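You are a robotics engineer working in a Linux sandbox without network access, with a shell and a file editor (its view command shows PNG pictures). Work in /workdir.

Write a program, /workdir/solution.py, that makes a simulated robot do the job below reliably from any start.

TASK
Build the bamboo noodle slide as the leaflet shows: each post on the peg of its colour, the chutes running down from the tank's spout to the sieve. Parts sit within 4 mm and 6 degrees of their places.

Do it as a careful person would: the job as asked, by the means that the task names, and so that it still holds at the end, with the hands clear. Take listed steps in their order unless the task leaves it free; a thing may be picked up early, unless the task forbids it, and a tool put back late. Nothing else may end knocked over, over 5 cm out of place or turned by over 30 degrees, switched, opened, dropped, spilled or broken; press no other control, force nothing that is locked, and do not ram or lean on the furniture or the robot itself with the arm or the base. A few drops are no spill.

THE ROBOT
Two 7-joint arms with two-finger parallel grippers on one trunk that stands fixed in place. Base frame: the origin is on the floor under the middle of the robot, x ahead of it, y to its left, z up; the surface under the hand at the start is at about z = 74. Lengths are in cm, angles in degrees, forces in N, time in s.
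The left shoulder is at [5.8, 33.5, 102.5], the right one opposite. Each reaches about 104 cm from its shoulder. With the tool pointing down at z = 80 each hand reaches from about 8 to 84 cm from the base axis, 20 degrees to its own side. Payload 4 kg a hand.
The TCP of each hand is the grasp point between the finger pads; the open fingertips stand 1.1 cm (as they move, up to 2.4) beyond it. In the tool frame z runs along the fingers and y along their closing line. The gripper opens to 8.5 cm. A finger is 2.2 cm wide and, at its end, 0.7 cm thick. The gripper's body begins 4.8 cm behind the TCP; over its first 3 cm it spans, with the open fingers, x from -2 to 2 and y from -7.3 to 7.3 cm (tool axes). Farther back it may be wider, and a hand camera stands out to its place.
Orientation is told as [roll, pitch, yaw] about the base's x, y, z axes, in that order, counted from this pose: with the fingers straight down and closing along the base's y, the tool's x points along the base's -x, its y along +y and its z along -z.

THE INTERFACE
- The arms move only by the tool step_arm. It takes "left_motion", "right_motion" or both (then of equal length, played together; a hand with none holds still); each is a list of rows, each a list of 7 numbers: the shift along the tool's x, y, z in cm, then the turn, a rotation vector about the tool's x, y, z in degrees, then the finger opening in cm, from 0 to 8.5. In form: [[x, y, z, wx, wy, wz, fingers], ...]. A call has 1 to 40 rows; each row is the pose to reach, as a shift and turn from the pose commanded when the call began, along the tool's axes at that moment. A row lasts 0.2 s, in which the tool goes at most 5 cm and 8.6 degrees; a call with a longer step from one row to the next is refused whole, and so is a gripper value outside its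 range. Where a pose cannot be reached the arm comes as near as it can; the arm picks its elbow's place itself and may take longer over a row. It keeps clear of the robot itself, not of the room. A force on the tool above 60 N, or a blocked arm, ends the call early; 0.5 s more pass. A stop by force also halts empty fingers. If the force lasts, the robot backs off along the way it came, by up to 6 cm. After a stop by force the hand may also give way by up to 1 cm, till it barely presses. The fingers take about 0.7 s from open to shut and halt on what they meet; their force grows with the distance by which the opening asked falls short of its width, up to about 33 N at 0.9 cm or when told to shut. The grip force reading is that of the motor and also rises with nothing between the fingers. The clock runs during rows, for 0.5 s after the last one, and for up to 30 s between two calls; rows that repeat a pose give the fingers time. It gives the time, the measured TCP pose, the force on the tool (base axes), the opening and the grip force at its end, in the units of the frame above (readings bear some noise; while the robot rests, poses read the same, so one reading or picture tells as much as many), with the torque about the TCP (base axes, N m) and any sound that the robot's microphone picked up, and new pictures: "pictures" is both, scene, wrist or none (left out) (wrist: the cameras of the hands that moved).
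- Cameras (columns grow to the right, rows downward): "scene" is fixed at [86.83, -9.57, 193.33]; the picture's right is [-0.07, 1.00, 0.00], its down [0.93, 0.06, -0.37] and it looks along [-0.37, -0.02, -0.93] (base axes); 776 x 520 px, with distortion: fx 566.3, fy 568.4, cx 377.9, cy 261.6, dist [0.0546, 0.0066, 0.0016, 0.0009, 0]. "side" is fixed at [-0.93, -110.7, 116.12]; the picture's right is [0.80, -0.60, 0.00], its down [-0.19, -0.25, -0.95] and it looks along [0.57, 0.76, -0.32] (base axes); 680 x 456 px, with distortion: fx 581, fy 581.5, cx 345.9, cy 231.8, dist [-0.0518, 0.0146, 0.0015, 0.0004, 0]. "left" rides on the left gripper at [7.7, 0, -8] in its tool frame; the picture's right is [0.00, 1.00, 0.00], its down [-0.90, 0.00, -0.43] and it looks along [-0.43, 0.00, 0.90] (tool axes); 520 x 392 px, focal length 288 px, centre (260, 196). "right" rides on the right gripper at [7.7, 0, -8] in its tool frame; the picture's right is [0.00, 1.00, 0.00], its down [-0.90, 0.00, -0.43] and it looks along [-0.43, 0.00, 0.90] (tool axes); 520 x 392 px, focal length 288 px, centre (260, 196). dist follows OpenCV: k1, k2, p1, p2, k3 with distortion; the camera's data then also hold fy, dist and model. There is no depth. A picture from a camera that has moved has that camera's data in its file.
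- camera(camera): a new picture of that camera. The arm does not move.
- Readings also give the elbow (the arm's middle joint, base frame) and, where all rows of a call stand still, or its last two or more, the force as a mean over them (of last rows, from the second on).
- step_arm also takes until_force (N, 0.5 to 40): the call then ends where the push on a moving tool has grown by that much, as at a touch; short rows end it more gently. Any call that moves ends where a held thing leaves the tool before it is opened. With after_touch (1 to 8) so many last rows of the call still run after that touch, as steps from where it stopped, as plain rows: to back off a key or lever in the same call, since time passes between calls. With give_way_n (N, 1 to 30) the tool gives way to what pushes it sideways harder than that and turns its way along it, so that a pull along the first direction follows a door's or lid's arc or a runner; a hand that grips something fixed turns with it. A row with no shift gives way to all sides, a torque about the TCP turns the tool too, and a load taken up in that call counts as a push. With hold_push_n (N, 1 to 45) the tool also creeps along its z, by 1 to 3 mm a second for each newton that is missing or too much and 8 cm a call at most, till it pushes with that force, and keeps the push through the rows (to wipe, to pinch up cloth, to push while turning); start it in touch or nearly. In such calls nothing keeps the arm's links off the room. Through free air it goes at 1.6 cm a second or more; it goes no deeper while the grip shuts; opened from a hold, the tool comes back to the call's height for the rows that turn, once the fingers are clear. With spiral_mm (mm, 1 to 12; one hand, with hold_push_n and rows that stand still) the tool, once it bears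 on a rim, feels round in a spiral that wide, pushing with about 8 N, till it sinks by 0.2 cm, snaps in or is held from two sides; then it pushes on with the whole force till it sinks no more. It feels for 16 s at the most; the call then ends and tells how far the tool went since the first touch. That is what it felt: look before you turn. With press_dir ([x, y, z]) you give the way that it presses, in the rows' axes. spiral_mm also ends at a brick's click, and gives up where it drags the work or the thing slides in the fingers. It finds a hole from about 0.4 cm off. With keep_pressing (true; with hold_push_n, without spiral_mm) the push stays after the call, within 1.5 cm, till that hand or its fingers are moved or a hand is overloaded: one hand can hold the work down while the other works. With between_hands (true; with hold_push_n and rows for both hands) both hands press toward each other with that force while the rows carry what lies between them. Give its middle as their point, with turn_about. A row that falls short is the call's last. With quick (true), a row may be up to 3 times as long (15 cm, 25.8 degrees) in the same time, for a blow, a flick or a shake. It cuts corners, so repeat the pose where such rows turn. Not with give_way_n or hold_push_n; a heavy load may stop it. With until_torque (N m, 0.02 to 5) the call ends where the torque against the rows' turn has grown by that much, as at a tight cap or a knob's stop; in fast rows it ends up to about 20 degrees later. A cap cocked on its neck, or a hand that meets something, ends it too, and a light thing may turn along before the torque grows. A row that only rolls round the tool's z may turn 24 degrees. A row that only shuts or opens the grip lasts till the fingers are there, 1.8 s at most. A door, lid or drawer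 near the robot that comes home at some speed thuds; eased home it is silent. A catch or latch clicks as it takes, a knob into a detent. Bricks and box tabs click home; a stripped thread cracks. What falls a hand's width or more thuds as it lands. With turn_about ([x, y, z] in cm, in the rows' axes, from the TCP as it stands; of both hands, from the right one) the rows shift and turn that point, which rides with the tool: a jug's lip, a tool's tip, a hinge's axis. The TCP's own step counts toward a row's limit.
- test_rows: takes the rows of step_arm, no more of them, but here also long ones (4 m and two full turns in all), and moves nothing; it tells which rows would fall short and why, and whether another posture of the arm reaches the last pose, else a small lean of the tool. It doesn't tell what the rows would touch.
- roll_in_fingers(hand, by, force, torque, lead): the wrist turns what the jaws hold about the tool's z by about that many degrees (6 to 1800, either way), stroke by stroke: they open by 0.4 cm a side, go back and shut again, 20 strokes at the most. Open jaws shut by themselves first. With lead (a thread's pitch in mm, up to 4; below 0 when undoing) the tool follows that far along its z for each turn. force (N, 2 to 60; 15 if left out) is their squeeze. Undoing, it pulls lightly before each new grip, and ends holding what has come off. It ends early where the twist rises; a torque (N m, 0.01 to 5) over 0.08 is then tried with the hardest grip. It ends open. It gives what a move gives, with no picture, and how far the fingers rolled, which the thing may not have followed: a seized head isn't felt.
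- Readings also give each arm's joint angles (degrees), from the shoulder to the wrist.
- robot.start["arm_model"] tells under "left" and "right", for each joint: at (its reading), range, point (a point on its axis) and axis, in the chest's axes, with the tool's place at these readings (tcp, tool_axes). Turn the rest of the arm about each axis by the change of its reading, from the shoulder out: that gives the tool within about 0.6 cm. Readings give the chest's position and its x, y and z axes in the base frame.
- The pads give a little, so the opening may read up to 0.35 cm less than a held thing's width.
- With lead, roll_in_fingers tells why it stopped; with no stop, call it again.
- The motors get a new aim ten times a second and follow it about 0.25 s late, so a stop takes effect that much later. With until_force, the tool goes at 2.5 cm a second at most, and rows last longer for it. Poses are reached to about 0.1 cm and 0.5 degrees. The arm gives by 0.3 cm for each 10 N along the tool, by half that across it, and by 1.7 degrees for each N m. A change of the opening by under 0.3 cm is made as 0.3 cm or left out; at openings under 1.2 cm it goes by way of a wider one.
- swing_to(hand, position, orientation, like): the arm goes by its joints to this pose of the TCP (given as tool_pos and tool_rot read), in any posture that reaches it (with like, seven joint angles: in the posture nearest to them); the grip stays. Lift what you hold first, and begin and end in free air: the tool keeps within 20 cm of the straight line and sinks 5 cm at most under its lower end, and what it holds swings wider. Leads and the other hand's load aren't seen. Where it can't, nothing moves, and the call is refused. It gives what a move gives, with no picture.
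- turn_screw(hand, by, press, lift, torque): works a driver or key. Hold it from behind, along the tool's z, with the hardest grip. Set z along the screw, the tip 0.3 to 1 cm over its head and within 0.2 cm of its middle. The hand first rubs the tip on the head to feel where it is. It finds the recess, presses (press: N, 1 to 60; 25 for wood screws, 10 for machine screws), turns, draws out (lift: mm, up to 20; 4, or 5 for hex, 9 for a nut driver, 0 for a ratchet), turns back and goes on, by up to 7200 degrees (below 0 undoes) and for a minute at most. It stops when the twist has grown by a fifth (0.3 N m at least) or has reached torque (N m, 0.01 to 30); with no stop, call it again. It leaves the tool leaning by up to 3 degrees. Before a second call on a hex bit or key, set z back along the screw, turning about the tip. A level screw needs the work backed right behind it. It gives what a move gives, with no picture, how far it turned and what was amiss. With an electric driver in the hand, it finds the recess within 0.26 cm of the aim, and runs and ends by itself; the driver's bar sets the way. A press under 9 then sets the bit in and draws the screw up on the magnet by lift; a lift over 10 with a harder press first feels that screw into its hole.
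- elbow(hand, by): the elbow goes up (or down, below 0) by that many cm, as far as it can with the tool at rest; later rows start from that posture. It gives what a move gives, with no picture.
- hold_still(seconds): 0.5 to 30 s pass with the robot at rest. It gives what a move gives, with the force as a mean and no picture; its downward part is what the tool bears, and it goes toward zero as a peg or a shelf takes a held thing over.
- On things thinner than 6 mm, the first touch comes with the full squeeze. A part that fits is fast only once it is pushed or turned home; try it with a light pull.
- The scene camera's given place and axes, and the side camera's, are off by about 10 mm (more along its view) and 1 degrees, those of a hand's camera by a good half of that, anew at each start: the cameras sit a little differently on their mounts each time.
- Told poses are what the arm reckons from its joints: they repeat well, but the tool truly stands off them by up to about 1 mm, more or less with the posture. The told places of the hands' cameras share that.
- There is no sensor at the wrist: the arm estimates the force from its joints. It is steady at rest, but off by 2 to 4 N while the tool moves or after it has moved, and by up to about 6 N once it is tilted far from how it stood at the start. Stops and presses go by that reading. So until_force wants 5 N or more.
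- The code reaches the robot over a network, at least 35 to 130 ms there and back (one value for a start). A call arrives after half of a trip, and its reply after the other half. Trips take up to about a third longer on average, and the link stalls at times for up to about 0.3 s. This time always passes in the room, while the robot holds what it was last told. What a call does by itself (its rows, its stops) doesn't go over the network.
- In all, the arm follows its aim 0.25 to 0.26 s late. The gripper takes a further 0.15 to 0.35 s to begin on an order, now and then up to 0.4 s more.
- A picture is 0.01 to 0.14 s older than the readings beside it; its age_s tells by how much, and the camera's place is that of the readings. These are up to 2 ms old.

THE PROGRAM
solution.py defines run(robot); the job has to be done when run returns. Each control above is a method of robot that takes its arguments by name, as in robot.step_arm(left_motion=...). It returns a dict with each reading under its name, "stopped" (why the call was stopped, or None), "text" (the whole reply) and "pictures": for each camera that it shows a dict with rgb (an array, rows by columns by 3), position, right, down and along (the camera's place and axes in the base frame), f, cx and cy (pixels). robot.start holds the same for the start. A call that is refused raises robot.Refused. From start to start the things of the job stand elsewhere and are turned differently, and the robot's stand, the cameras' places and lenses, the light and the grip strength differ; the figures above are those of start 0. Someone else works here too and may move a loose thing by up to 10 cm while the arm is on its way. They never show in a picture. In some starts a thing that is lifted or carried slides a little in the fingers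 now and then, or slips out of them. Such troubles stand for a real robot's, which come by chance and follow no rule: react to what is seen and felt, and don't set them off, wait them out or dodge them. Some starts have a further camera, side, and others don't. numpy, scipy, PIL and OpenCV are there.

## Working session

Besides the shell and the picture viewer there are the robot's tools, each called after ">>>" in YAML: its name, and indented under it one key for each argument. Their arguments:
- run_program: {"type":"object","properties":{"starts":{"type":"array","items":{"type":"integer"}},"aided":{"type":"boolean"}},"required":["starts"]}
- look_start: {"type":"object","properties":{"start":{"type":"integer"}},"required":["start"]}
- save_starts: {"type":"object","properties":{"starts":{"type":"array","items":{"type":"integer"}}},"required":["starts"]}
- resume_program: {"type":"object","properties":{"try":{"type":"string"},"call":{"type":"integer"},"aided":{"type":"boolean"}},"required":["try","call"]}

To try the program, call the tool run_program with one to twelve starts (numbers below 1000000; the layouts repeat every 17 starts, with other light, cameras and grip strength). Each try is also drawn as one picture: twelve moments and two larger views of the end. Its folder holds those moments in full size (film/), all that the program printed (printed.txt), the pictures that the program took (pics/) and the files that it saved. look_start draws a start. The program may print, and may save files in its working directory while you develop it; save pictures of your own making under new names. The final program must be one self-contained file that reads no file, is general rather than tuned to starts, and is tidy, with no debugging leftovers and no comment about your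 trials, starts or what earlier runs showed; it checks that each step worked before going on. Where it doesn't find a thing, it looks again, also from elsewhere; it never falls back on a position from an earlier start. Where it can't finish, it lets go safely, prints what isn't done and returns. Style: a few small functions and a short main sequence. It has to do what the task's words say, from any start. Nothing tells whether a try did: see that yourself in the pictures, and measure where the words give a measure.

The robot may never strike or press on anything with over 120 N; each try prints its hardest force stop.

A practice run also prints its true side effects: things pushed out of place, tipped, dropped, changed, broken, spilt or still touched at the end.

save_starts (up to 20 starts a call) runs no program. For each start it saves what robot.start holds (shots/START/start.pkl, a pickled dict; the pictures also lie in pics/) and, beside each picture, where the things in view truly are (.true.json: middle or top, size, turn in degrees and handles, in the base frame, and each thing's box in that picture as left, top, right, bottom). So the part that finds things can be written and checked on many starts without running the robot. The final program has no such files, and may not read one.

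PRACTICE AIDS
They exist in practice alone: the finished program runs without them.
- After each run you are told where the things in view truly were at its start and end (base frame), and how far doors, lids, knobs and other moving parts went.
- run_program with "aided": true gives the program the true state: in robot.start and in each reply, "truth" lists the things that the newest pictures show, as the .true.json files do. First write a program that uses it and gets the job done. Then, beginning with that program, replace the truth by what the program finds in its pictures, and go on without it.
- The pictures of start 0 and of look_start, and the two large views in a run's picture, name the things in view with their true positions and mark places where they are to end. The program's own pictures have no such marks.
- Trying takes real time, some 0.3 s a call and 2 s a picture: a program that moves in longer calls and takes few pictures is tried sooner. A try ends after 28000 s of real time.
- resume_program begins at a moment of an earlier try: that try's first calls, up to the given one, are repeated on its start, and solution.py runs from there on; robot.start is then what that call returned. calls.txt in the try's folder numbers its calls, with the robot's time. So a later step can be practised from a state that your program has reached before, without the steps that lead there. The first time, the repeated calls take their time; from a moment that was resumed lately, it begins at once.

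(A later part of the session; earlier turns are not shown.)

```bash
cd /workdir; cat src/e_bench.py src/f_plan.py
```

```text
# ---------------------------------------------------------------- what stands where

WORK_AREA = np.array([(17, -94), (92, 58)])
LEAST, SURE = 0.17, 0.3  # scores of a search
GONE, THERE = 0.14, 0.25  # shares of matching edges
FLAT = np.array([1, 1, 1e-4, 1e-4, 1e-4, 1])
LANDMARKS = np.array([(*place, BASE_TOP) for place in [*sum(PEGS.values(), []), *CUP_RINGS, TUB_RING]])
KIT = {CHUTE: 3, TUB: 1, SIEVE: 1, TANK: 1, CUP: 2, **{post: 2 for post in POSTS.values()}, LID: 1, SPOUT: 1}
Guess = namedtuple("Guess", "score thing")


def refit(thing, views, others, spread, axes=None):
    """A thing where the views show it, and how well its edges match there."""
    change, match = fit([thing], views, others, spread, axes)
    return thing.after(change), match


def track(things, views, others, spread, wider, guesses=(SAME,), axes=None):
    """Fits things close to their poses, unless they match clearly better after a wider fit from a guessed motion."""
    def tried(guess, reach):
        change, match = fit([thing.after(guess) for thing in things], views, others, reach, axes)
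        return change @ guess, match

    near = tried(SAME, spread)
    far = tried(max((tried(guess, wider) for guess in guesses), key=lambda pair: pair[1])[0], spread)
    return far if far[1] > 1.12 * near[1] + 0.02 else near


def sightings(T, views):
    """The base as each view that covers it would place it, starting from a pose, and how well it matches."""
    fits = [(view, refit(Thing(BASE, T), [view], [], FLAT * (1.3, 1.3, 1, 1, 1, 2))[0]) for view in views
            if view.inside(view.project(moved(T, LANDMARKS))[0]).sum() >= 7]
    return [(view, *refit(base, [view], [], (0.2, 0.2, 0.5, 1, 1, 0.5))) for view, base in fits]


def find_base(views):
    guesses = [T @ end for T in Evidence(views, [], *WORK_AREA).candidates(BASE, 0, TABLE_TOP, 2)
               for end in (SAME, turn(z=180))]
    return Thing(BASE, max(guesses, key=lambda T: sum(match for *_, match in sightings(T, views))))


def calibrate(hands, views, rough):
    """Works out, from how the base shows in the views, where it is and how each camera sits on its hand."""
    def unpack(x):
        for hand, offset in zip(hands, x[3:].reshape(-1, 6)):
            hand.mount = shift(*offset[:3]) @ turn(*offset[3:])
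        return shift(*x[:2]) @ rough.T @ turn(z=x[2])

    def misfit(x):
        marks = moved(unpack(x), LANDMARKS)
        errors = [(view.project(marks)[0] - spots)[view.inside(spots)].ravel() / 0.5 for view, spots in seen]
        return np.concatenate([*errors, x[3:] / 0.6])

    seen = [(view, view.project(moved(base.T, LANDMARKS))[0])
            for view, base, match in sightings(rough.T, views) if match > 0.25]
    if any(sum(view.hand is hand for view, _ in seen) < 2 for hand in hands):
        raise Trouble("the base does not show well enough")
    return Thing(BASE, unpack(least_squares(misfit, np.zeros(3 + 6 * len(hands)), loss="soft_l1").x))


def find_leaflet(views, base):
    """The leaflet stands where the views agree on what is printed on its page."""
    def agreed(x, yaw):
        plane = shift(x, base.centre[1], TABLE_TOP) @ turn(z=yaw) @ PAGE @ turn(y=-90) @ shift(y=-40)
        shown = np.array([view.flattened(detail, plane, (40, 160)) for view, detail in zip(views, details)])
        return np.convolve(np.cbrt(shown.sum(0) ** 2 - (shown ** 2).sum(0)).sum(0), np.ones(84), "valid")

    greys = [np.log(view.rgb.mean(2) + 8) for view in views]
    details = [np.clip(cv2.GaussianBlur(g, (0, 0), 2) - cv2.GaussianBlur(g, (0, 0), 7), -0.1, 0.1) for g in greys]
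    x, yaw = base.centre[0] + 24, 0
    for xs, yaws in ((np.arange(-12, 13), np.arange(-15, 16, 3)), (np.arange(-3, 4) / 4, np.arange(-2, 3))):
        x, yaw = max(itertools.product(x + xs, yaw + yaws), key=lambda guess: agreed(*guess).max())
    aside = CELL * agreed(x, yaw).argmax() - 19
    rough = Thing(LEAFLET, shift(x, base.centre[1], TABLE_TOP) @ turn(z=yaw) @ shift(y=aside))
    return refit(rough, views, [base], FLAT * (0.3, 1.5, 1, 1, 1, 0.5))[0]


def ground(points, things, margin):
    """The height of the table, tray or base under each point, with these grown by a margin."""
    heights = np.full(len(points), TABLE_TOP)
    for thing in things:
        if thing.shape in (BASE, *TRAYS):
            half = thing.shape.solids[0].half
            on = (np.abs(moved(inv(thing.T), points)[:, :2]) < half[:2] + margin).all(1)
            heights[on] = TABLE_TOP + 2 * half[2]
    return heights


def judged(thing, views, others, spread=(0.7, 0.7, 0.5, 8, 8, 6)):
    """A guess fitted to the views and scored by its edges, its colours and how it rests on the ground."""
    thing, _ = refit(thing, views, others, spread)
    thing, match = refit(thing, views, others, (0.3, 0.3, 0.3, 5, 5, 3))
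    sunk = np.max(ground(thing.skin, others, -0.3) - thing.skin[:, 2])
    score = match * colour_match(thing, views, others) * np.interp(sunk, (0.2, 1.5), (1, 0.5))
    return Guess(0 if overlaps(thing, others) else score, thing)


def settled(thing, others):
    """A thing put exactly on the ground, and exactly level, where it nearly is so."""
    T = thing.T
    for rest in thing.shape.rests:
        up = T[:3, :3] @ rest[2, :3] if thing.shape is not SPOUT else unit(UP - T[:3, 2] * T[2, 2])
        if angle(up, UP) < 2.5:
            T = nudged(T, np.r_[0, 0, 0, unit(np.cross(up, UP)) * angle(up, UP)], thing.shape.centre)
    skin = moved(T, thing.shape.skin)
    sunk = np.max(ground(skin, others, -0.3) - skin[:, 2])
    return Thing(thing.shape, shift(z=sunk) @ T if abs(sunk) < 0.45 else T)


def overlaps(thing, others):
    near = [other.skin for other in others if norm(other.centre - thing.centre) < other.shape.radius + 2]
    return bool(near) and np.mean(cKDTree(np.vstack(near)).query(thing.skin)[0] < 0.25) > 0.3


def best_of(guesses):
    return max(guesses, key=lambda guess: guess.score)


def right_way_round(guess, views, others):
    for other in guess.thing.shape.lookalikes if guess.score > LEAST else ():
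        guess = best_of([guess, judged(Thing(guess.thing.shape, guess.thing.T @ other), views, others)])
    return guess


def search(shape, views, known, area, hints=()):
    """The likeliest place of a shape besides the known things; odd rests are tried if the usual one fails."""
    evidence = Evidence(views, known, *area)
    best = best_of([Guess(-1, None), *(judged(hint, views, known) for hint in hints)])
    heights = (TRAY_TOP / 2, BASE_TOP) if hints else (TRAY_TOP / 2,)
    for rest in range(len(shape.rests)):
        for height in heights:
            guesses = evidence.candidates(shape, rest, TABLE_TOP + height, 4)
            best = best_of([best, *(judged(Thing(shape, T), views, known) for T in guesses)])
        if best.score > SURE:
            break
    return right_way_round(best, views, known)


def find_trays(views, known, area):
    """The trays on the two sides of the base, each turned so that its x points away from the robot."""
    middle, trays = known[0].centre[1], []
    for shape, half in zip(TRAYS, ([(area[0, 0], middle), area[1]], [area[0], (area[1, 0], middle)])):
        guesses = [T @ turn(z=90 * round(-heading(T[:3, 0]) / 90))
                   for T in Evidence(views, known, *np.array(half)).candidates(shape, 0, TABLE_TOP, 5)]
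        tray, match = max((refit(Thing(shape, T), views, known, FLAT * (1.5, 1.5, 1, 1, 1, 4)) for T in guesses),
                          key=lambda pair: pair[1])
        trays += [tray] if match > 0.25 else []
    return trays


# ---------------------------------------------------------------- keeping clear

BACK, LIFT, CRUISE = 4.5, 4.0, 108
Plan = namedtuple("Plan", "cost hand thing grip pick place")
NO_PLAN = Plan(np.inf, *[None] * 5)


@lru_cache(256)
def gripper_boxes(width, opening):
    """Boxes around a gripper whose fingers move between two openings: x from, x to, |y| from, |y| to, and front."""
    tip, inner, outer = fingertips(width), width / 2, opening / 2
    return np.array([(-1.1, 1.1, inner, outer + 0.75, tip), (-1.1, 1.1, inner, outer + 1.45, tip - 0.6),
                     (-1.5, 1.5, inner, outer + 3.0, tip - 3.75), (-2, 2, inner, outer + 3.8, tip - 5.5),
                     (-2, 2, 0, 7.2, -6), (-2, 2, 0, 3.75, -4.8), (-3.75, 3.75, 0, 3.75, -10.5),
                     (6.5, 10.2, 0, 1.4, -8.6), (-5.7, -3, 0, 2, -8.6), (-5, 8.3, 0, 4.8, -14.2)])


def box_gap(boxes, points):
    """The least distance, up to 3 cm, from points in the tool's frame to boxes that reach back to the wrist."""
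    x, y, z = points[:, 0], np.abs(points[:, 1]), points[:, 2]
    near = (y < 11) & (x > -9) & (x < 13) & (z < 5.5) & (z > -38)
    x, y, z = x[near, None], y[near, None], z[near, None]
    gaps = [np.maximum(boxes[:, 0] - x, x - boxes[:, 1]), np.maximum(boxes[:, 2] - y, y - boxes[:, 3]), z - boxes[:, 4]]
    return np.sqrt((np.maximum(gaps, 0) ** 2).sum(0).min(initial=9))


class Room:
    """The things that a hand and its load have to keep clear of."""

    def __init__(self, things):
        self.things = things
        points = np.vstack([thing.skin for thing in things])
        self.points = points[points[:, 2] > ground(points, things, 0.1) + 0.1]
        self.tree, self.costs = cKDTree(self.points), {}

    def height(self, points):
        return np.min(points[:, 2] - ground(points, self.things, 0.3))

    def gaps(self, side, T, boxes, load=None):
        """How far an arm with its tool at a pose, and its load, stay from the things and from the ground."""
        corners = np.vstack([np.c_[boxes[:, x], y * boxes[:, 3], boxes[:, 4]] for x in (0, 1) for y in (-1, 1)])
        _, _, (elbow,), (wrist,) = posture(side, T[None])
        arm = np.linspace(wrist, elbow, 8)
        aside = min(box_gap(boxes, moved(inv(T), self.points)), self.tree.query(arm, distance_upper_bound=12)[0].min() - 7)
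        above = min(self.height(moved(T, corners)), self.height(arm) - 7)
        if load is not None:
            skin = moved(T @ load.T, load.shape.skin[::4])
            aside, above = min(aside, self.tree.query(skin, distance_upper_bound=3)[0].min()), min(above, self.height(skin))
        return aside, above

    def crowding(self, side, T, grip):
        """The cost of the gripper's nearness to things while it opens or shuts at a pose, or lifts from there."""
        aside, above = self.gaps(side, T, gripper_boxes(grip.width, grip.opening))
        if aside < 0.2 or above < 0.12:
            return np.inf
        if T[2, 2] > -0.99:
            lifted = [self.gaps(side, shift(z=z) @ T, gripper_boxes(grip.width, grip.width))[0] for z in (2.5, 6)]
            aside = min(aside, *lifted)
        return 8 * max(0, 1 - aside / 1.3) ** 2 if aside >= 0.2 else np.inf

    def cheapest(self, side, poses, costs, grip, bound=np.inf):
        """Of poses with costs of their own, the one that costs least with its crowding, if under a bound."""
        best = None
        for index in np.argsort(costs):
            if costs[index] >= bound:
                break
            key = side, poses[index].tobytes(), grip.opening
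            if key not in self.costs:
                self.costs[key] = self.crowding(side, poses[index], grip)
            cost = costs[index] + self.costs[key]
            if cost < bound:
                bound, best = cost, poses[index]
        return (np.inf if best is None else bound), best


def strain(side, poses):
    """The cost of working at poses, which the arm must also reach when drawn back and when lifted."""
    least = np.min([slack(side, p) for p in (poses, poses @ shift(z=-BACK), shift(z=LIFT + 2) @ poses)], axis=0)
    return np.where(least > 4, 8 * np.maximum(0, 1 - least / 28) ** 2, np.inf)


@lru_cache
def usable_grips(shape):
    """The grips in which only the fingers' pads touch the shape."""
    return [grip for grip in shape.grips
            if box_gap(gripper_boxes(grip.width + 0.5, grip.width)[2:], moved(inv(grip.T), shape.skin)) > 0.25]


def plan_move(hands, thing, goal, room, whim, firm=True, bound=np.inf):
    """The cheapest way to take a thing to a goal in one grip; whims are random costs that vary a second try."""
    grips, best = [grip for grip in usable_grips(thing.shape) if grip.firm or not firm], NO_PLAN
    tools = thing.shape.spins[None] @ np.array([grip.T for grip in grips])[:, None]
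    for hand in hands:
        picks, places = thing.T @ tools, goal @ tools
        pick_costs, place_costs = strain(hand.side, picks), strain(hand.side, places)
        own = np.array([grip.cost for grip in grips]) + whim(len(grips))
        floors = own + pick_costs.min(1) + place_costs.min(1)
        for k in np.argsort(floors):
            spare = min(bound, best.cost) - own[k]
            if floors[k] >= spare + own[k]:
                break
            first, pick = room.cheapest(hand.side, picks[k], pick_costs[k], grips[k], spare - place_costs[k].min())
            if pick is not None:
                second, place = room.cheapest(hand.side, places[k], place_costs[k], grips[k], spare - first)
                if place is not None:
                    best = Plan(own[k] + first + second, hand, thing, grips[k], pick, place)
    return best


def free_spots(shape, rest, room, area, near):
    """Poses for a resting shape on level ground; first the roomy ones clear of the base, central and near a point."""
    (edge, right), (_, left) = area
    flat, base, spots = cKDTree(room.points[:, :2]), cKDTree(room.things[0].skin[:, :2]), []
    yaws = (0,) if shape.is_round and abs(rest[2, 2]) > 0.99 else range(0, 360, 45)
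    for x, y, yaw in itertools.product(np.arange(edge + 5, 75, 2.0), np.arange(right + 8, left - 8, 2.0), yaws):
        spot = shift(x, y) @ turn(z=yaw) @ rest
        foot = moved(spot, shape.skin[::9])
        space = min(flat.query(foot[:, :2], distance_upper_bound=7)[0].min(), 6, foot[:, 0].min() - edge)
        if space > 2:
            heights = ground(np.vstack([foot + (a, b, 0) for a in (-1, 1) for b in (-1, 1)]), room.things, 0)
            if np.ptp(heights) == 0 and heights[0] < TABLE_TOP + BASE_TOP - 0.1:
                space += min(base.query(foot[:, :2])[0].min(), 11) / 2
                cost = abs(x - 48) / 10 + np.hypot(x - near[0], y - near[1]) / 12 - space
                spots.append((cost, shift(z=heights[0]) @ spot))
    return [spot for _, spot in sorted(spots, key=lambda pair: pair[0])]


def within_reach(side, courses, wanted):
    """The courses, each moved toward or away from the shoulder as little as it takes to have the wanted slack."""
    out = courses[:, :2] - shoulder(side)[:2]
    way = np.c_[unit(out) * np.sign(48 - norm(out, axis=1, keepdims=True)), np.zeros((len(out), 4))]
    tries = courses[:, None] + np.arange(0, 20, 0.5)[:, None] * way[:, None]
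    good = slack(side, poses_of(tries)) >= wanted
    return tries[np.arange(len(tries)), good.argmax(1)] if good.any(1).all() else None


def high_route(hand, goal):
    """Three legs to a high pose that keep above anything that may stand on the table."""
    start, end = hand.course, course_of(hand.side, goal)
    raised = np.r_[start[:2], max(start[2], CRUISE - 2), start[3:]]
    return [start, raised], [raised, end], [end, end]


def humped(path, clear):
    """A path with heights as low as are clear; it climbs ahead of what is in its way and has no dips."""
    def rising(courses):
        height = min(path[[0, -1], 2])
        for course in courses:
            while height < CRUISE + 20 and not clear(np.r_[course[:2], height, course[3:]][None]):
                height += 1.5
            yield height

    heights, stations = np.minimum([*rising(path)], [*rising(path[::-1])][::-1]), np.arange(len(path))
    heights[[0, -1]] = np.maximum(heights, path[:, 2])[[0, -1]]
    return np.c_[path[:, :2], (heights - 1.5 * np.abs(stations[:, None] - stations)).max(1), path[:, 3:]]


def bowed_paths(hand, path, clear, edge):
    """A path bowed this way and that, and humped; first where a load is low and far from the table's near edge."""
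    def hazard(path):
        x, _, z, _ = (poses_of(path) @ [*(hand.load.centre if hand.load else (0, 0, 0)), 1]).T
        return np.mean(z + 0.6 * np.maximum(0, edge + 20 - x))

    arc = np.sin(np.linspace(0, np.pi, len(path)))[:, None] * np.eye(6)[0] * norm(path[-1, :2] - path[0, :2])
    yield from sorted((humped(path + bow * arc, clear) for bow in (0, 0.12, -0.12, 0.24)), key=hazard)


def route(hand, goal, room, opening, edge):
    """Three legs to a pose: up, across (level if the hand is empty) and down; or straight to one nearby."""
    def clear(leg, boxes, least):
        leg = within_reach(hand.side, leg, wanted)
        return leg is not None and all((np.array(room.gaps(hand.side, T, boxes, hand.load)) >= least).all()
                                       for T in poses_of(leg))

    def line(a, b):
        return np.linspace(a, b, int(max(norm((b - a)[:3]) / 1.5, norm((b - a)[3:]) / 6)) + 2)

    start, end = hand.course, course_of(hand.side, goal)
    wanted = min(8, slack(hand.side, poses_of([start, end])).min() - 0.01)
    width = round(min(hand.read("gripper_width"), WIDE_OPEN), 1)
    openings = (width, width, width) if hand.load else (width, max(width, opening), opening)
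    boxes = [gripper_boxes(min(width, each), each) for each in openings]
    first, last = (0.6 * np.minimum(room.gaps(hand.side, poses_of(course), box, hand.load), 1) - 0.01
                   for course, box in ((start, boxes[0]), (end, boxes[2])))
    path = line(start, end)
    if len(path) < 9 and clear(path, boxes[1], np.minimum(first, last) / 0.65):
        return [start] * 2, within_reach(hand.side, path, wanted), [end] * 2
    level = [] if hand.load else [np.c_[path[:, :2], np.full(len(path), path[:, 2].max()), path[:, 3:]]]
    for path in itertools.chain(level, bowed_paths(hand, path, partial(clear, boxes=boxes[1], least=2), edge)):
        for floor in path[:, 2].min() + np.arange(0, 30, 1.5):
            path[:, 2] = np.maximum(path[:, 2], floor)
            legs = line(start, path[0]), path, line(path[-1], end)
            if all(map(clear, legs, boxes, (first, 2, last))):
                return [within_reach(hand.side, leg, wanted) for leg in legs]
    raise Trouble("there is no clear way")
```

```bash
cd /workdir; cat src/g_look.py
```

```text
# ---------------------------------------------------------------- moving about and looking

SURVEY = {"right": [(48, -5, -90), (62, -25, -90), (40, -42, -90), (55, -54, -90), (42, -74, 90), (62, -52, 90),
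                    (44, -34, 90)],
          "left": [(62, 24, 90), (42, 12, 90), (55, -5, 90), (44, 4, -90), (60, 20, -90), (42, 36, -90)]}
CAMERA = np.array([7.7, 0, -8])
CAMERA_SLANT = 25.6


def sits_at(thing, goal):
    """Whether a thing is within the task's tolerance of a pose."""
    off, shape = inv(goal) @ thing.T, thing.shape
    turned = min(angle((off @ spin)[:3, 2], UP) for spin in shape.spins) if shape.is_round else norm(turn_of(off))
    return norm(moved(off, shape.centre) - shape.centre) < 0.4 and turned < 6


class Bench:
    """The hands, and what is known to stand where; lost things keep the pose in which they were last seen."""

    def __init__(self, robot):
        self.hands = [Hand(robot, side) for side in SURVEY]
        self.base, self.area, self.surveyed = None, WORK_AREA, False
        self.setbacks, self.random = 0, np.random.default_rng(0)
        self.fixtures, self.loose, self.lost, self.built = [], [], [], {}

    def things(self, *without):
        everything = (self.base, *self.fixtures, *self.built.values(), *self.loose)
        return [thing for thing in everything if thing not in without]

    def room(self, *without):
        return Room(self.things(*without) + self.lost)

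    def missing(self):
        held = [hand.load for hand in self.hands if hand.load]
        return list((Counter(KIT) - Counter(thing.shape for thing in self.things() + held)).elements())

    def whims(self, count):
        """Random costs that vary the choice of grip after setbacks."""
        return self.random.uniform(0, 1.5 * self.setbacks, count)

    def to_do(self):
        return [index for index in range(len(STEPS)) if index not in self.built]

    def carries(self, thing):
        return any(self.built.get(k) is thing for index in self.built for k, _ in STEPS[index].anchors)

    def add(self, thing):
        """Notes a thing as built if it sits in a free place of its kind, and else as loose."""
        for index in self.to_do():
            step = STEPS[index]
            if step.shape is thing.shape and all(k in self.built for k, _ in step.anchors):
                if sits_at(thing, self.goal(step)):
                    self.built[index] = thing
                    return
        self.loose.append(settled(thing, self.things()))

    def remove(self, thing):
        self.loose = [other for other in self.loose if other is not thing]
        self.built = {index: other for index, other in self.built.items() if other is not thing}

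    def lose(self, thing):
        self.remove(thing)
        self.lost.append(thing)

    def move_base(self, change):
        for thing in (self.base, *self.built.values()):
            thing.T = change @ thing.T

    def way(self, step):
        return self.base.T[:3, :3] @ step.way

    def goal(self, step):
        """Where a step's part belongs, given where the parts that carry it really stand."""
        goal = self.base.T @ step.T
        if not step.anchors:
            return goal
        meant = np.array([moved(self.base.T @ STEPS[k].T, point) for k, point in step.anchors])
        found = np.array([moved(self.built[k].T, point) for k, point in step.anchors])
        yaw = heading(found[-1] - found[0]) - heading(meant[-1] - meant[0])
        offset = step.share * (found - meant).mean(0)[:2]
        return nudged(goal, np.r_[offset, 0, 0, 0, yaw], moved(inv(goal), meant.mean(0)))


def viewpoint(place, yaw, off):
    """The tool pose that has the camera at a place, looking so many degrees off straight down."""
    return shift(*place) @ turn(z=yaw) @ turn(y=CAMERA_SLANT - off) @ FINGERS_DOWN @ shift(*-CAMERA)


def travel(bench, hand, goal, opening=WIDE_OPEN):
    """Goes to a pose, clear of everything known, and sets an empty hand's opening on the way."""
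    opening = hand.opening if hand.load else opening
    legs = route(hand, goal, bench.room(), opening, bench.area[0, 0]) if bench.base else high_route(hand, goal)
    up, *onward = (paced(leg, pace) for leg, pace in zip(legs, (2.5, 3, 2.5) if hand.load else (3.5, 4.6, 3)))
    stop = hand.play(np.vstack([up, *onward]), [hand.opening] * len(up) + [opening] * sum(map(len, onward)))
    note("travel", hand.side, goal[:3, 3], stop, gap(hand.pose, goal), hand.read("joint angles"))  # DEV
    if stop or norm(hand.pose[:3, 3] - goal[:3, 3]) > 0.8:
        raise Trouble(f"the {hand.side} hand was stopped on its way")
    hand.raise_elbow()


def park(bench, hand):
    """Takes a hand out of the way, high at its own side."""
    goal = poses_of([42, 62 * SIDES[hand.side], CRUISE, 0, 0, 180])
    if norm(hand.pose[:3, 3] - goal[:3, 3]) > 2:
        travel(bench, hand, goal)


def make_way(bench, hand):
    for other in bench.hands:
        if other is not hand:
            park(bench, other)


def sweep(bench, scatter=0):
    """Views of the whole table, from places scattered by so much."""
    views = []
    for hand in bench.hands:
        make_way(bench, hand)
        for x, y, yaw in SURVEY[hand.side]:
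            aside = shift(*bench.random.uniform(-scatter, scatter, 2))
            travel(bench, hand, aside @ viewpoint((x, y, CRUISE + 9), yaw, 12))
            views.append(hand.look())
    return views


def vantage_points(hand, target, room, height):
    """The poses from which a hand's camera can look down on a point from a height above it."""
    poses = np.array([viewpoint(target + height * (UP - np.tan(np.radians(off)) * turn(z=yaw)[:3, 0]), yaw, off)
                      for off in (22, 38) for yaw in range(0, 360, 20)])
    poses = poses[slack(hand.side, poses) > 12]
    return [T for T in poses if min(room.gaps(hand.side, T, gripper_boxes(0, WIDE_OPEN))) > 2.5]


def look_around(bench, target, count, hands, height=29):
    """Views of a point from sides far apart, by whichever of the hands has most choice."""
    def novelty(T):
        return min([angle(T[:3, 0], other[:3, 0]) for other in chosen], default=0) + 40 * bench.random.random()

    choices = {hand: vantage_points(hand, target, bench.room(), height) for hand in hands}
    hand, chosen, views = max(hands, key=lambda hand: len(choices[hand])), [], []
    for _ in choices[hand][:count]:
        chosen.append(max(choices[hand], key=novelty))
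    make_way(bench, hand)
    for T in sorted(chosen, key=lambda T: abs(course_of(hand.side, T)[5] - hand.course[5])):
        travel(bench, hand, T)
        views.append(hand.look())
    return views


def shows(views, thing, others):
    """Whether enough of a thing's edges lie open to the views to judge it by."""
    views = [view for view in views if view.inside(view.project(thing.centre)[0])]
    return sum(len(outline(view, [thing], others).points) for view in views) > 40


def recheck(bench, views, things):
    """Counts those of the things as lost that the views should show but don't, from the top down."""
    for thing in sorted(things, key=lambda thing: -thing.centre[2]):
        others = bench.things(thing)
        if not bench.carries(thing) and shows(views, thing, others):
            match = refit(thing, views, others, (0.2, 0.2, 0.15, 2, 2, 2))[1]
            if match < GONE:
                note("gone", round(match, 2), desc(thing))  # DEV
                snap("gone", views[0], [thing], others)  # DEV
                bench.lose(thing)


def confirm(bench, index, views):
    """Measures a built part; it is built no longer if it sits wrong, also when looked at from other sides."""
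    thing, others = bench.built[index], bench.things(bench.built[index])
    for again in (False, True):
        if again:
            views = views + look_around(bench, thing.centre, 3, [views[0].hand], height=26)
        change, match = track([thing], views, others, FLAT * (0.12, 0.12, 1, 1, 1, 1), (0.5, 0.5, 0.5, 4, 4, 3))
        seen = thing.after(change)
        snap("placed", views[-1], [seen], others, index, round(match, 2), gap(thing.T, seen.T), gap(bench.goal(STEPS[index]), seen.T)[:3])  # DEV
        if match > THERE and sits_at(seen, bench.goal(STEPS[index])):
            thing.T = seen.T
            return
    bench.remove(thing)
    (bench.loose if match > THERE else bench.lost).append(seen)
    raise Trouble(f"the {thing.shape.name} does not sit in its place")


def find_missing(bench, views, area, least):
    for shape in bench.missing():
        hints = [thing for thing in bench.lost if thing.shape is shape]
        score, thing = search(shape, views, bench.things(), area, hints)
        note("search", round(score, 2), desc(thing), truth_near(thing))  # DEV
        if score > least:
            bench.add(thing)


def survey(bench, scatter):
    """Finds the base, calibrates the cameras on it and finds everything else."""
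    bench.base = None
    views = sweep(bench, scatter)
    for hand in bench.hands:
        hand.grey = grey_of([view.raw for view in views if view.hand is hand])
    bench.base = find_base(views)
    bench.fixtures = [find_leaflet(views, bench.base)]
    for hand in bench.hands[::-1]:
        views += look_around(bench, bench.base.centre, 2, [hand])
    bench.base = calibrate(bench.hands, views, bench.base)
    bench.fixtures = [find_leaflet(views, bench.base)]
    bench.area = Evidence(views, [bench.base], *WORK_AREA).table()
    bench.fixtures += find_trays(views, bench.things(), bench.area)
    note("base", desc(bench.base), bench.area.ravel(), *map(desc, bench.fixtures))  # DEV
    find_missing(bench, views, bench.area, LEAST)
    bench.surveyed = True


def follow_base(bench):
    """Finds the base again, with all that is built on it."""
    views = look_around(bench, bench.base.centre, 3, bench.hands)
    site = [bench.base, *bench.built.values()]
    guesses = [T @ end @ inv(bench.base.T) for end in (SAME, turn(z=180))
               for T in Evidence(views, [], *bench.area).candidates(BASE, 0, TABLE_TOP, 2)]
    change, match = track(site, views, bench.things(*site), FLAT * 0.3, FLAT * 1.5, [SAME, *guesses])
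    note("follow", round(match, 2), gap(bench.base.T, change @ bench.base.T))  # DEV
    if match > THERE:
        bench.move_base(change)
    recheck(bench, views, [*bench.loose, *bench.built.values()])


def look_for_missing(bench):
    """Looks for what is missing, first near where it was last seen and then all over the table."""
    if bench.base in bench.lost:
        bench.lost.remove(bench.base)
        follow_base(bench)
    if bench.lost:
        low, high = bench.area
        middle = np.clip(bench.lost[0].centre[:2], low + 3, high - 3)
        views = look_around(bench, np.r_[middle, TABLE_TOP + 2], 3, bench.hands)
        recheck(bench, views, [*bench.loose, *bench.built.values()])
        find_missing(bench, views, np.clip([middle - 20, middle + 20], low, high), SURE)
    if bench.missing():
        views = sweep(bench, scatter=4)
        recheck(bench, views, [*bench.loose, *bench.built.values()])
        find_missing(bench, views, bench.area, LEAST)
    bench.lost = []
```

```bash
cd /workdir; cat src/h_task.py; cat dev/tail.py dev/mk.sh
```

```text
# ---------------------------------------------------------------- handling

TOUCH, PRESS = 6, 12
SLIPS = [shift(z=down) @ turn(y=swivel) for down in (0, 1.2) for swivel in (0, -18, 18)]
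HOPS = [(0, 0), (0, 0), *[(0.22, yaw) for yaw in (90, 270, 30, 210, 150, 330)]]


def pick(bench, plan, step):
    """Takes hold of a loose thing, after a last look at it, draws it out of the step's place if need be, and lifts it."""
    hand, thing, grip = plan.hand, plan.thing, plan.grip
    make_way(bench, hand)
    travel(bench, hand, plan.pick @ shift(z=-BACK), grip.opening)
    view, others = hand.look(), bench.things(thing)
    guesses = [thing.T @ other @ inv(thing.T) for other in (SAME, *thing.shape.lookalikes)]
    change, match = track([thing], [view], others, (0.2, 0.2, 0.05, 1, 1, 1.5), (0.7, 0.7, 0.2, 4, 4, 6), guesses)
    seen = settled(thing.after(change), others)
    snap("measure", view, [seen], others, round(match, 2), gap(thing.T, seen.T))  # DEV
    grasp, thing.T = seen.T @ inv(thing.T) @ plan.pick, seen.T
    if match < THERE:
        bench.lose(thing)
    recheck(bench, [view], bench.loose)
    if bench.lost or norm(grasp[:3, 3] - plan.pick[:3, 3]) > 0.8 or norm(turn_of(inv(grasp) @ plan.pick)) > 15:
        raise Trouble("things have moved")
    stop = hand.play(np.array([grasp @ shift(z=z) for z in np.linspace(-BACK, 0, 10)]), until_force=8)
    if not stop:
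        hand.set_fingers(max(grip.width - 1.2, 0))
    note("grasp", stop, hand.read("gripper_width"), grip.width, hand.read("grip_force"), gap(hand.pose, grasp))  # DEV
    hand.grip = grip
    if stop or not hand.holds:
        let_go(hand)
        bench.lose(thing)
        raise Trouble(f"the fingers missed the {thing.shape.name}")
    bench.remove(thing)
    hand.load = Thing(thing.shape, inv(hand.pose) @ thing.T)
    stuck = norm(thing.centre - moved(bench.goal(step), step.shape.centre)) < 2
    if (stuck and hand.go(shift(*-2 * bench.way(step)) @ hand.pose, 0.6)) or hand.go(shift(z=LIFT) @ hand.pose, 1.5):
        raise Trouble(f"the {thing.shape.name} did not lift")


def let_go(hand):
    """Opens the fingers a little and draws them back."""
    hand.set_fingers(hand.grip.opening)
    hand.load = None
    hand.go(hand.pose @ shift(z=-BACK), 1.2)


def measure_load(bench, hand, view):
    """Corrects how the load lies in the fingers, in which it may have slid or swivelled."""
    guesses = [hand.pose @ slip @ inv(hand.pose) for slip in SLIPS]
    roll = 5 if hand.load.shape is CHUTE else 0.4
    change, match = track([hand.carried], [view], bench.things(), (0.1, 0.15, 0.08, roll, 1.2, 0.6),
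                          (0.6, 0.15, 0.6, 4, 8, 2), guesses, hand.pose)
    thing = hand.carried.after(change)
    snap("load", view, [thing], bench.things(), round(match, 2), gap(SAME, inv(hand.pose) @ thing.T @ inv(hand.load.T)), hand.read("gripper_width"))  # DEV
    if match < GONE or not hand.holds:
        raise Trouble(f"the {thing.shape.name} is not in the fingers as it should be")
    hand.load.T = inv(hand.pose) @ thing.T


def measure_site(bench, step, view):
    """Corrects the base with all that is built on it, and then each part that is to carry the step's part."""
    site, load = [bench.base, *bench.built.values()], view.hand.carried
    axes = shift(*bench.goal(step)[:3, 3])
    change, match = track(site, [view], bench.things(*site) + [load], FLAT * 0.2, FLAT * 1.2, axes=axes)
    snap("site", view, [Thing(t.shape, change @ t.T) for t in site], bench.things(*site) + [load], round(match, 2), gap(axes, change @ axes))  # DEV
    if match < THERE:
        bench.lost.append(bench.base)
        raise Trouble("the base is not where it was")
    bench.move_base(change)
    for thing in [bench.built[k] for k in dict(step.anchors)]:
        others = bench.things(thing) + [load]
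        fitted, match = refit(thing, [view], others, FLAT * (0.1, 0.1, 1, 1, 1, 2), thing.T)
        snap("support", view, [fitted], others, round(match, 2), gap(thing.T, fitted.T))  # DEV
        if match > THERE:
            thing.T = fitted.T
        elif match < GONE and shows([view], thing, others):
            bench.lose(thing)
            raise Trouble(f"the {thing.shape.name} is not where it was")


def placement(bench, hand, goal):
    """The tool pose that has the load at a goal, with little turning from where the tool is."""
    poses = goal @ hand.load.shape.spins @ inv(hand.load.T)
    turning = np.array([abs(course_of(hand.side, T)[5] - hand.course[5]) for T in poses]) / 300
    pose = bench.room().cheapest(hand.side, poses, strain(hand.side, poses) + turning, hand.grip)[1]
    if pose is None:
        raise Trouble(f"the {hand.load.shape.name} cannot be placed in this grip")
    return pose


def peek(bench, hand, step, above):
    """A pose at or beside the one given that shows both the load's foot and the parts that are to carry it."""
    def open_to(T, points, blockers):
        eye, ahead = moved(T, CAMERA), moved(inv(T), points) - CAMERA
        inside = np.abs(np.degrees(np.arctan2(-ahead[:, 0], ahead[:, 2])) - CAMERA_SLANT) < 32
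        return np.mean(inside & (cast(blockers, eye, unit(points - eye))[0] > norm(points - eye, axis=1)))

    def worth(T):
        load, gripper = Thing(hand.load.shape, T @ hand.load.T), Thing(gripper_of(hand.grip.width), T)
        shown = open_to(T, load.T[:3, 3] + square, bench.built.values()) / 2
        shown += sum(open_to(T, mark + square, [load, gripper]) / len(marks) for mark in marks)
        return shown - 0.02 * norm(T[:3, 3] - above[:3, 3])

    square = np.array([(x, y, 0.3) for x in (-1.2, 1.2) for y in (-1.2, 1.2)])
    marks = [moved(bench.built[k].T, point) for k, point in step.anchors]
    room, boxes = bench.room(), gripper_boxes(hand.grip.width, hand.grip.width)
    poses = [shift(*turn(z=yaw)[:3, 0] * far) @ above for far in (2.5, 4.5, 6.5, 8) for yaw in range(0, 360, 30)]
    poses = [T for T in poses if slack(hand.side, T) > 6 and min(room.gaps(hand.side, T, boxes, hand.load)) > 1.3]
    return max([above, *poses], key=worth)


def lower_home(hand, place, depth):
    """Lowers the load till it bears, and presses if it catches; tells whether it went all the way."""
    def short():
        return hand.pose[2, 3] - place[2, 3]

    stop = hand.go(shift(z=-0.5) @ place, 0.4, until_force=TOUCH)
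    note("touch", bool(stop), round(short(), 2), hand.read("contact_force"), gap(place, hand.pose))  # DEV
    if 0.15 < short() < depth - 0.25:
        hand.play([hand.pose] * 4, hold_push_n=PRESS, press_dir=(-UP @ hand.pose[:3, :3]).tolist())
        note("press", round(short(), 2), hand.read("contact_force"), gap(place, hand.pose))  # DEV
    return short() < 0.3 and hand.holds


def length_in_boss(view, spout, way):
    """How much of the spout's leading end the boss hides; copper is a much stronger colour than cane."""
    axis = spout.T[:3, 2] * np.sign(spout.T[:3, 2] @ way)
    spots = view.project(spout.centre + 0.55 * UP + np.arange(2.4, 0.3, -0.05)[:, None] * axis)[0]
    rgb = cv2.remap(view.rgb, spots[None].astype("f4"), None, cv2.INTER_LINEAR)[0]
    strength = 1 - rgb.min(1) / (rgb.max(1) + 1)
    return 0.2 + 0.05 * np.sum(strength > np.median(strength[-8:]) + 0.2)


def slide_home(hand, place, way, depth):
    """Slides the spout in; it starts a little high, as the boss rises when the tank gives way before it."""
    for beyond, rise in ((0.1, 0.1), (0.6, 0), (0.9, -0.1)):
        hand.go(shift(*beyond * way + rise * UP) @ place, 0.3, until_force=TOUCH)
        view = hand.look()
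        inside = length_in_boss(view, hand.carried, way)
        snap("slide", view, [hand.carried], [], beyond, round(inside, 2), hand.read("contact_force"), gap(place, hand.pose))  # DEV
        if inside > depth - 0.25:
            return not hand.go(shift(*0.1 * way) @ place, 0.3) and hand.holds
        if inside < 0.35:
            break
    return False


def insert(bench, hand, step, hop):
    """Measures the load and its place and tries once to bring it home, off the aim by a hop (length and heading)."""
    way = bench.way(step)
    hover = shift(*-way * (step.depth + 1.2))
    travel(bench, hand, peek(bench, hand, step, shift(z=1.2) @ hover @ placement(bench, hand, bench.goal(step))))
    view = hand.look()
    measure_load(bench, hand, view)
    measure_site(bench, step, view)
    aside = hop[0] * turn(*way * hop[1])[:3, :3] @ hand.pose[:3, 1]
    place = shift(*aside) @ hand.pose_for(bench.goal(step))
    travel(bench, hand, hover @ place)
    if slide_home(hand, place, way, step.depth) if step.shape is SPOUT else lower_home(hand, place, step.depth):
        return True
    note("MISS", hop)  # DEV
    hand.go(hover @ place, 0.6)
    return False


def mount(bench, hand, index):
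    """Puts the load in its place, lets go and checks that it sits there."""
    step = STEPS[index]
    if not any(insert(bench, hand, step, hop) for hop in HOPS):
        raise Trouble(f"the {step.shape.name} does not go home")
    bench.built[index] = Thing(step.shape, hand.pose_for(bench.goal(step)) @ hand.load.T)
    let_go(hand)
    confirm(bench, index, [hand.look()])


def set_down(bench, hand, spot):
    """Lowers the load on a free spot till it, or a fingertip, touches."""
    travel(bench, hand, shift(z=1.5) @ placement(bench, hand, shift(z=1) @ spot))
    with suppress(Trouble):
        measure_load(bench, hand, hand.look())
    place = hand.pose_for(spot)
    if not hand.holds or hand.go(shift(z=1.2) @ place):
        raise Trouble(f"the {hand.load.shape.name} could not be set down")
    hand.go(shift(z=-0.8) @ place, 0.4, until_force=TOUCH)
    note("down", gap(place, hand.pose))  # DEV
    thing = hand.carried
    let_go(hand)
    bench.add(refit(thing, [hand.look()], bench.things(), (0.4, 0.4, 0.3, 4, 4, 3))[0])


def put_away(bench, hand):
    """Sets the load down on the first free spot that its grip allows: upright, lying, or else as it hangs."""
    shape, room = hand.load.shape, bench.room()
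    for rest in (*shape.rests, shape.grounded(hand.carried.T)):
        for spot in free_spots(shape, rest, room, bench.area, hand.carried.centre)[:300]:
            poses = shift(z=1) @ spot @ shape.spins @ inv(hand.load.T)
            if room.cheapest(hand.side, poses, strain(hand.side, poses), hand.grip, 12)[1] is not None:
                return set_down(bench, hand, spot)
    raise Trouble(f"there is no room to set the {shape.name} down")


# ---------------------------------------------------------------- the job

ATTEMPTS = 12


def plan_detour(bench, thing, rest, goal, room):
    """A move to a free spot from which the thing can go on to its goal, if it has one, or be raised further."""
    raised = [inv(rest) @ other for other in thing.shape.rests if other[2, 2] > rest[2, 2] + 0.1]
    best, best_spot = NO_PLAN, None
    for spot in free_spots(thing.shape, rest, bench.room(), bench.area, thing.centre)[:200:5]:
        plan = plan_move(bench.hands, thing, spot, room, bench.whims, False, best.cost)
        cost = plan.cost + norm(spot[:3, 3] - thing.centre) / 12
        if cost < best.cost and goal is not None:
            onward = [(goal, True)] + [(spot @ change, False) for change in raised]
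            cost += min(plan_move(bench.hands, Thing(thing.shape, spot), T, room, bench.whims, firm,
                                  best.cost - cost).cost for T, firm in onward)
        if cost < best.cost:
            best, best_spot = plan._replace(cost=cost - 1), spot
    return best, best_spot


def plan_best(bench, things, goal, ignored=()):
    """The best move of one of the things: straight to the goal, if any, or to a spot if that is much easier."""
    rooms, best = {thing: bench.room(thing, *ignored) for thing in things}, (np.inf, NO_PLAN, None)
    for rest, extra in zip([None, *things[0].shape.rests], (0, 9, 30, 55, 80, 105)):
        for thing, room in rooms.items() if extra < best[0] else ():
            if rest is not None:
                plan, spot = plan_detour(bench, thing, rest, goal, room)
                best = min(best, (plan.cost + extra, plan, spot), key=itemgetter(0))
            elif goal is not None:
                plan = plan_move(bench.hands, thing, goal, room, bench.whims)
                best = min(best, (plan.cost + 4 * max(bench.setbacks - 2, 0), plan, None), key=itemgetter(0))
    return best[1:]


def walled_in(bench, part):
    """The loose things that no hand could take any more once a part is built."""
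    room, around = Room(bench.things(*bench.loose) + [part]), cKDTree(part.skin[:, :2])
    near = [thing for thing in bench.loose if around.query(thing.skin[:, :2])[0].min() < 13]
    return [thing for thing in near if not plan_move(bench.hands, thing, thing.T, room, np.zeros, False).hand]


def next_move(bench, step):
    """What to move next for a step, a part or what is in its way, and the spot for it if not its place."""
    goal, things = bench.goal(step), [thing for thing in bench.loose if thing.shape is step.shape]
    if not things:
        raise Trouble(f"no {step.shape.name} is to be seen")
    part, move = Thing(step.shape, goal), plan_best(bench, things, goal)
    if move[0].hand:
        first = [thing for thing in walled_in(bench, part) if thing is not move[0].thing]
    else:
        wanted = cKDTree(np.vstack([thing.skin for thing in (*things, part)]))
        gaps = {thing: wanted.query(thing.skin)[0].min() for thing in bench.loose if thing not in things}
        near = sorted((thing for thing in gaps if gaps[thing] < 8), key=gaps.get)
        first = near if near and plan_best(bench, things, goal, near)[0].hand else []
    for plan, spot in itertools.chain((plan_best(bench, [thing], None) for thing in first), [move]):
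        if plan.hand:
            return plan, spot
    for thing in things:
        bench.lose(thing)
    raise Trouble(f"the {step.shape.name} cannot be reached")


def empty_hands(bench):
    """Sets down what is still held after some trouble; a load that is gone counts as lost below the hand."""
    for hand in bench.hands:
        if hand.load and hand.holds:
            put_away(bench, hand)
        elif hand.load:
            bench.lose(Thing(hand.load.shape, shift(*hand.carried.centre[:2], TABLE_TOP) @ hand.load.shape.rests[0]))
            hand.load = None


def advance(bench):
    """Makes one move toward the first step of the leaflet that isn't done."""
    if not bench.surveyed:
        survey(bench, scatter=bench.setbacks)
    empty_hands(bench)
    look_for_missing(bench)
    checkpoint(bench, bench.to_do()[0] if bench.to_do() else 18)  # DEV
    for index in bench.to_do()[:1]:
        plan, spot = next_move(bench, STEPS[index])
        note("plan", index, plan.hand.side, round(plan.cost, 1), desc(plan.thing), course_of(plan.hand.side, plan.pick), course_of(plan.hand.side, plan.place), spot is not None)  # DEV
        pick(bench, plan, STEPS[index])
        if spot is None:
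            mount(bench, plan.hand, index)
        else:
            set_down(bench, plan.hand, spot)


def inspect(bench):
    """Looks at the finished slide from all round; a part that sits right vouches for those that carry it."""
    views = look_around(bench, bench.base.centre + 8 * UP, 4, bench.hands, height=32)
    site = [bench.base, *bench.built.values()]
    bench.move_base(fit(site, views, bench.things(*site), FLAT * 0.3)[0])
    for index, thing in list(bench.built.items()):
        if not bench.carries(thing):
            confirm(bench, index, views)


def build(bench, refused):
    """Works through the leaflet, and tries each step again when something goes wrong."""
    attempts = Counter()
    while bench.to_do():
        index = bench.to_do()[0]
        if attempts[index] == ATTEMPTS:
            raise Trouble(f"the {STEPS[index].shape.name} could not be put in its place")
        try:
            advance(bench)
            bench.setbacks = 0
            if not bench.to_do():
                inspect(bench)
        except (Trouble, refused) as trouble:
            note("TROUBLE", index, trouble)  # DEV
            print(f"Trying again: {trouble}.")
            bench.setbacks += 1
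        attempts[index] += 1


def withdraw(bench, refused):
    """Sets down whatever is held and takes both hands away."""
    for action in (empty_hands, *(partial(park, hand=hand) for hand in bench.hands)):
        try:
            action(bench)
        except (Trouble, refused) as trouble:
            print(f"While withdrawing: {trouble}.")


def run(robot):
    bench = Bench(robot)
    try:
        build(bench, robot.Refused)
    except (Trouble, robot.Refused) as trouble:
        print(f"Stopped: {trouble}.")
    withdraw(bench, robot.Refused)
    left = ", ".join(STEPS[index].shape.name for index in bench.to_do())
    print(f"Not in place: {left}." if left else "The slide is built.")


import pickle, time, traceback, os
np.set_printoptions(precision=2, suppress=True, linewidth=250)
LOG = dict(f=None, n=0, t=0, calls=0, truth=None, snaps=[])
SH = {x.name: x for x in [BASE, LEAFLET, *KIT, *TRAYS]}
def note(*a):
    if LOG['f'] is None: LOG['f'] = open('log.txt', 'w')
    a = [np.round(np.array(x, float), 2) if isinstance(x, (list, np.ndarray)) else x for x in a]
    print(f"[{LOG['calls']} {LOG['t']:.0f}s]", *[str(x).replace('\n', ' ') for x in a], file=LOG['f'], flush=True)
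def desc(t):
    return f'{t.shape.name} {t.centre.round(2)} yaw {heading(t.T[:3,0]):.1f} tilt {angle(t.T[:3,2],UP):.1f}'
def gap(A, B):
    return np.r_[B[:3, 3] - A[:3, 3], turn_of(B @ inv(A))].round(2)
def truth_near(t):
    tr = LOG['truth']; tr = tr['things'] if isinstance(tr, dict) else tr
    if not tr: return ''
    b = min(tr, key=lambda x: norm(np.array(x['centre']) - t.centre))
    return f"true {b['centre']} {b['yaw']} {b['tilt']}" if norm(np.array(b['centre']) - t.centre) < 3 else ''
def snap(name, v, things, others, *a):
    LOG['n'] += 1
    note(name, f"#{LOG['n']}", *a, desc(things[0]), truth_near(things[0]))
    LOG['snaps'].append(dict(n=LOG['n'], name=name, png=cv2.imencode('.png', v.raw)[1] if not LOG['snaps'] or LOG.get('v') is not v else None, told=v.told, mount=v.hand.mount, grey=v.hand.grey,
        side=v.hand.side, pose=v.gripper.T, width=v.hand.read('gripper_width'), things=[(t.shape.name, t.T) for t in things], others=[(t.shape.name, t.T) for t in others], truth=LOG['truth']))
    LOG['v'] = v
class Proxy:
    def __init__(s, r): s.r = r; s.start = r.start; s.Refused = r.Refused; s.f = open('replies.txt', 'w')
    def __getattr__(s, name):
        def call(**k):
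            LOG['calls'] += 1
            o = getattr(s.r, name)(**k)
            LOG['t'] = o.get('time_s', LOG['t'])
            if name == 'camera': LOG['truth'] = o.get('truth')
            print(LOG['calls'], name, {a: (len(b), np.round(b[-1], 2).tolist()) if a.endswith('motion') else b for a, b in k.items()}, o['text'].replace('\n', ' | ')[:1500] if name != 'camera' else '', file=s.f, flush=True)
            if LOG['calls'] > MAXCALLS: raise SystemExit
            return o
        return call
MAXCALLS = 900
RESUME = None
def dump(t): return None if t is None else (t.shape.name, t.T)
def undump(d): return None if d is None else Thing(SH[d[0]], d[1])
real_survey = survey
STATES = {}
def checkpoint(bench, index):
    if RESUME and len(RESUME) > 2 and index > RESUME[2]: raise SystemExit
    if index in STATES: return
    STATES[index] = dict(call=LOG['calls'], base=dump(bench.base), area=bench.area, fixtures=list(map(dump, bench.fixtures)), loose=list(map(dump, bench.loose)),
        built={k: dump(t) for k, t in bench.built.items()}, hands=[(h.mount, h.grey, h.opening) for h in bench.hands])
    pickle.dump(STATES, open('states.pkl', 'wb'))
    note('STEP', index)
def survey(bench, scatter):
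    if not RESUME: return real_survey(bench, scatter)
    d = RESUME[0]; LOG['calls'] = d['call']
    bench.base, bench.area, bench.fixtures, bench.loose = undump(d['base']), d['area'], list(map(undump, d['fixtures'])), list(map(undump, d['loose']))
    bench.built = {k: undump(t) for k, t in d['built'].items()}; bench.surveyed = True
    for h, (h.mount, h.grey, h.opening) in ((h, x) for h, x in zip(bench.hands, d['hands'])): pass
real_run = run
def run(robot):
    t = time.process_time()
    try: real_run(Proxy(robot))
    except BaseException: note('CRASH', traceback.format_exc()); print(traceback.format_exc()[-600:])
    note('cpu', time.process_time() - t)
    pickle.dump(LOG['snaps'], open('snaps.pkl', 'wb'))
cd /workdir; if [ "$1" = final ]; then cat src/*.py | grep -v '# DEV$' > solution.py; else cat src/*.py dev/tail.py > solution.py; fi; python -c "import solution"; wc -l solution.py
```

```bash
cd /workdir; sh dev/mk.sh
```

```text
1851 solution.py
```

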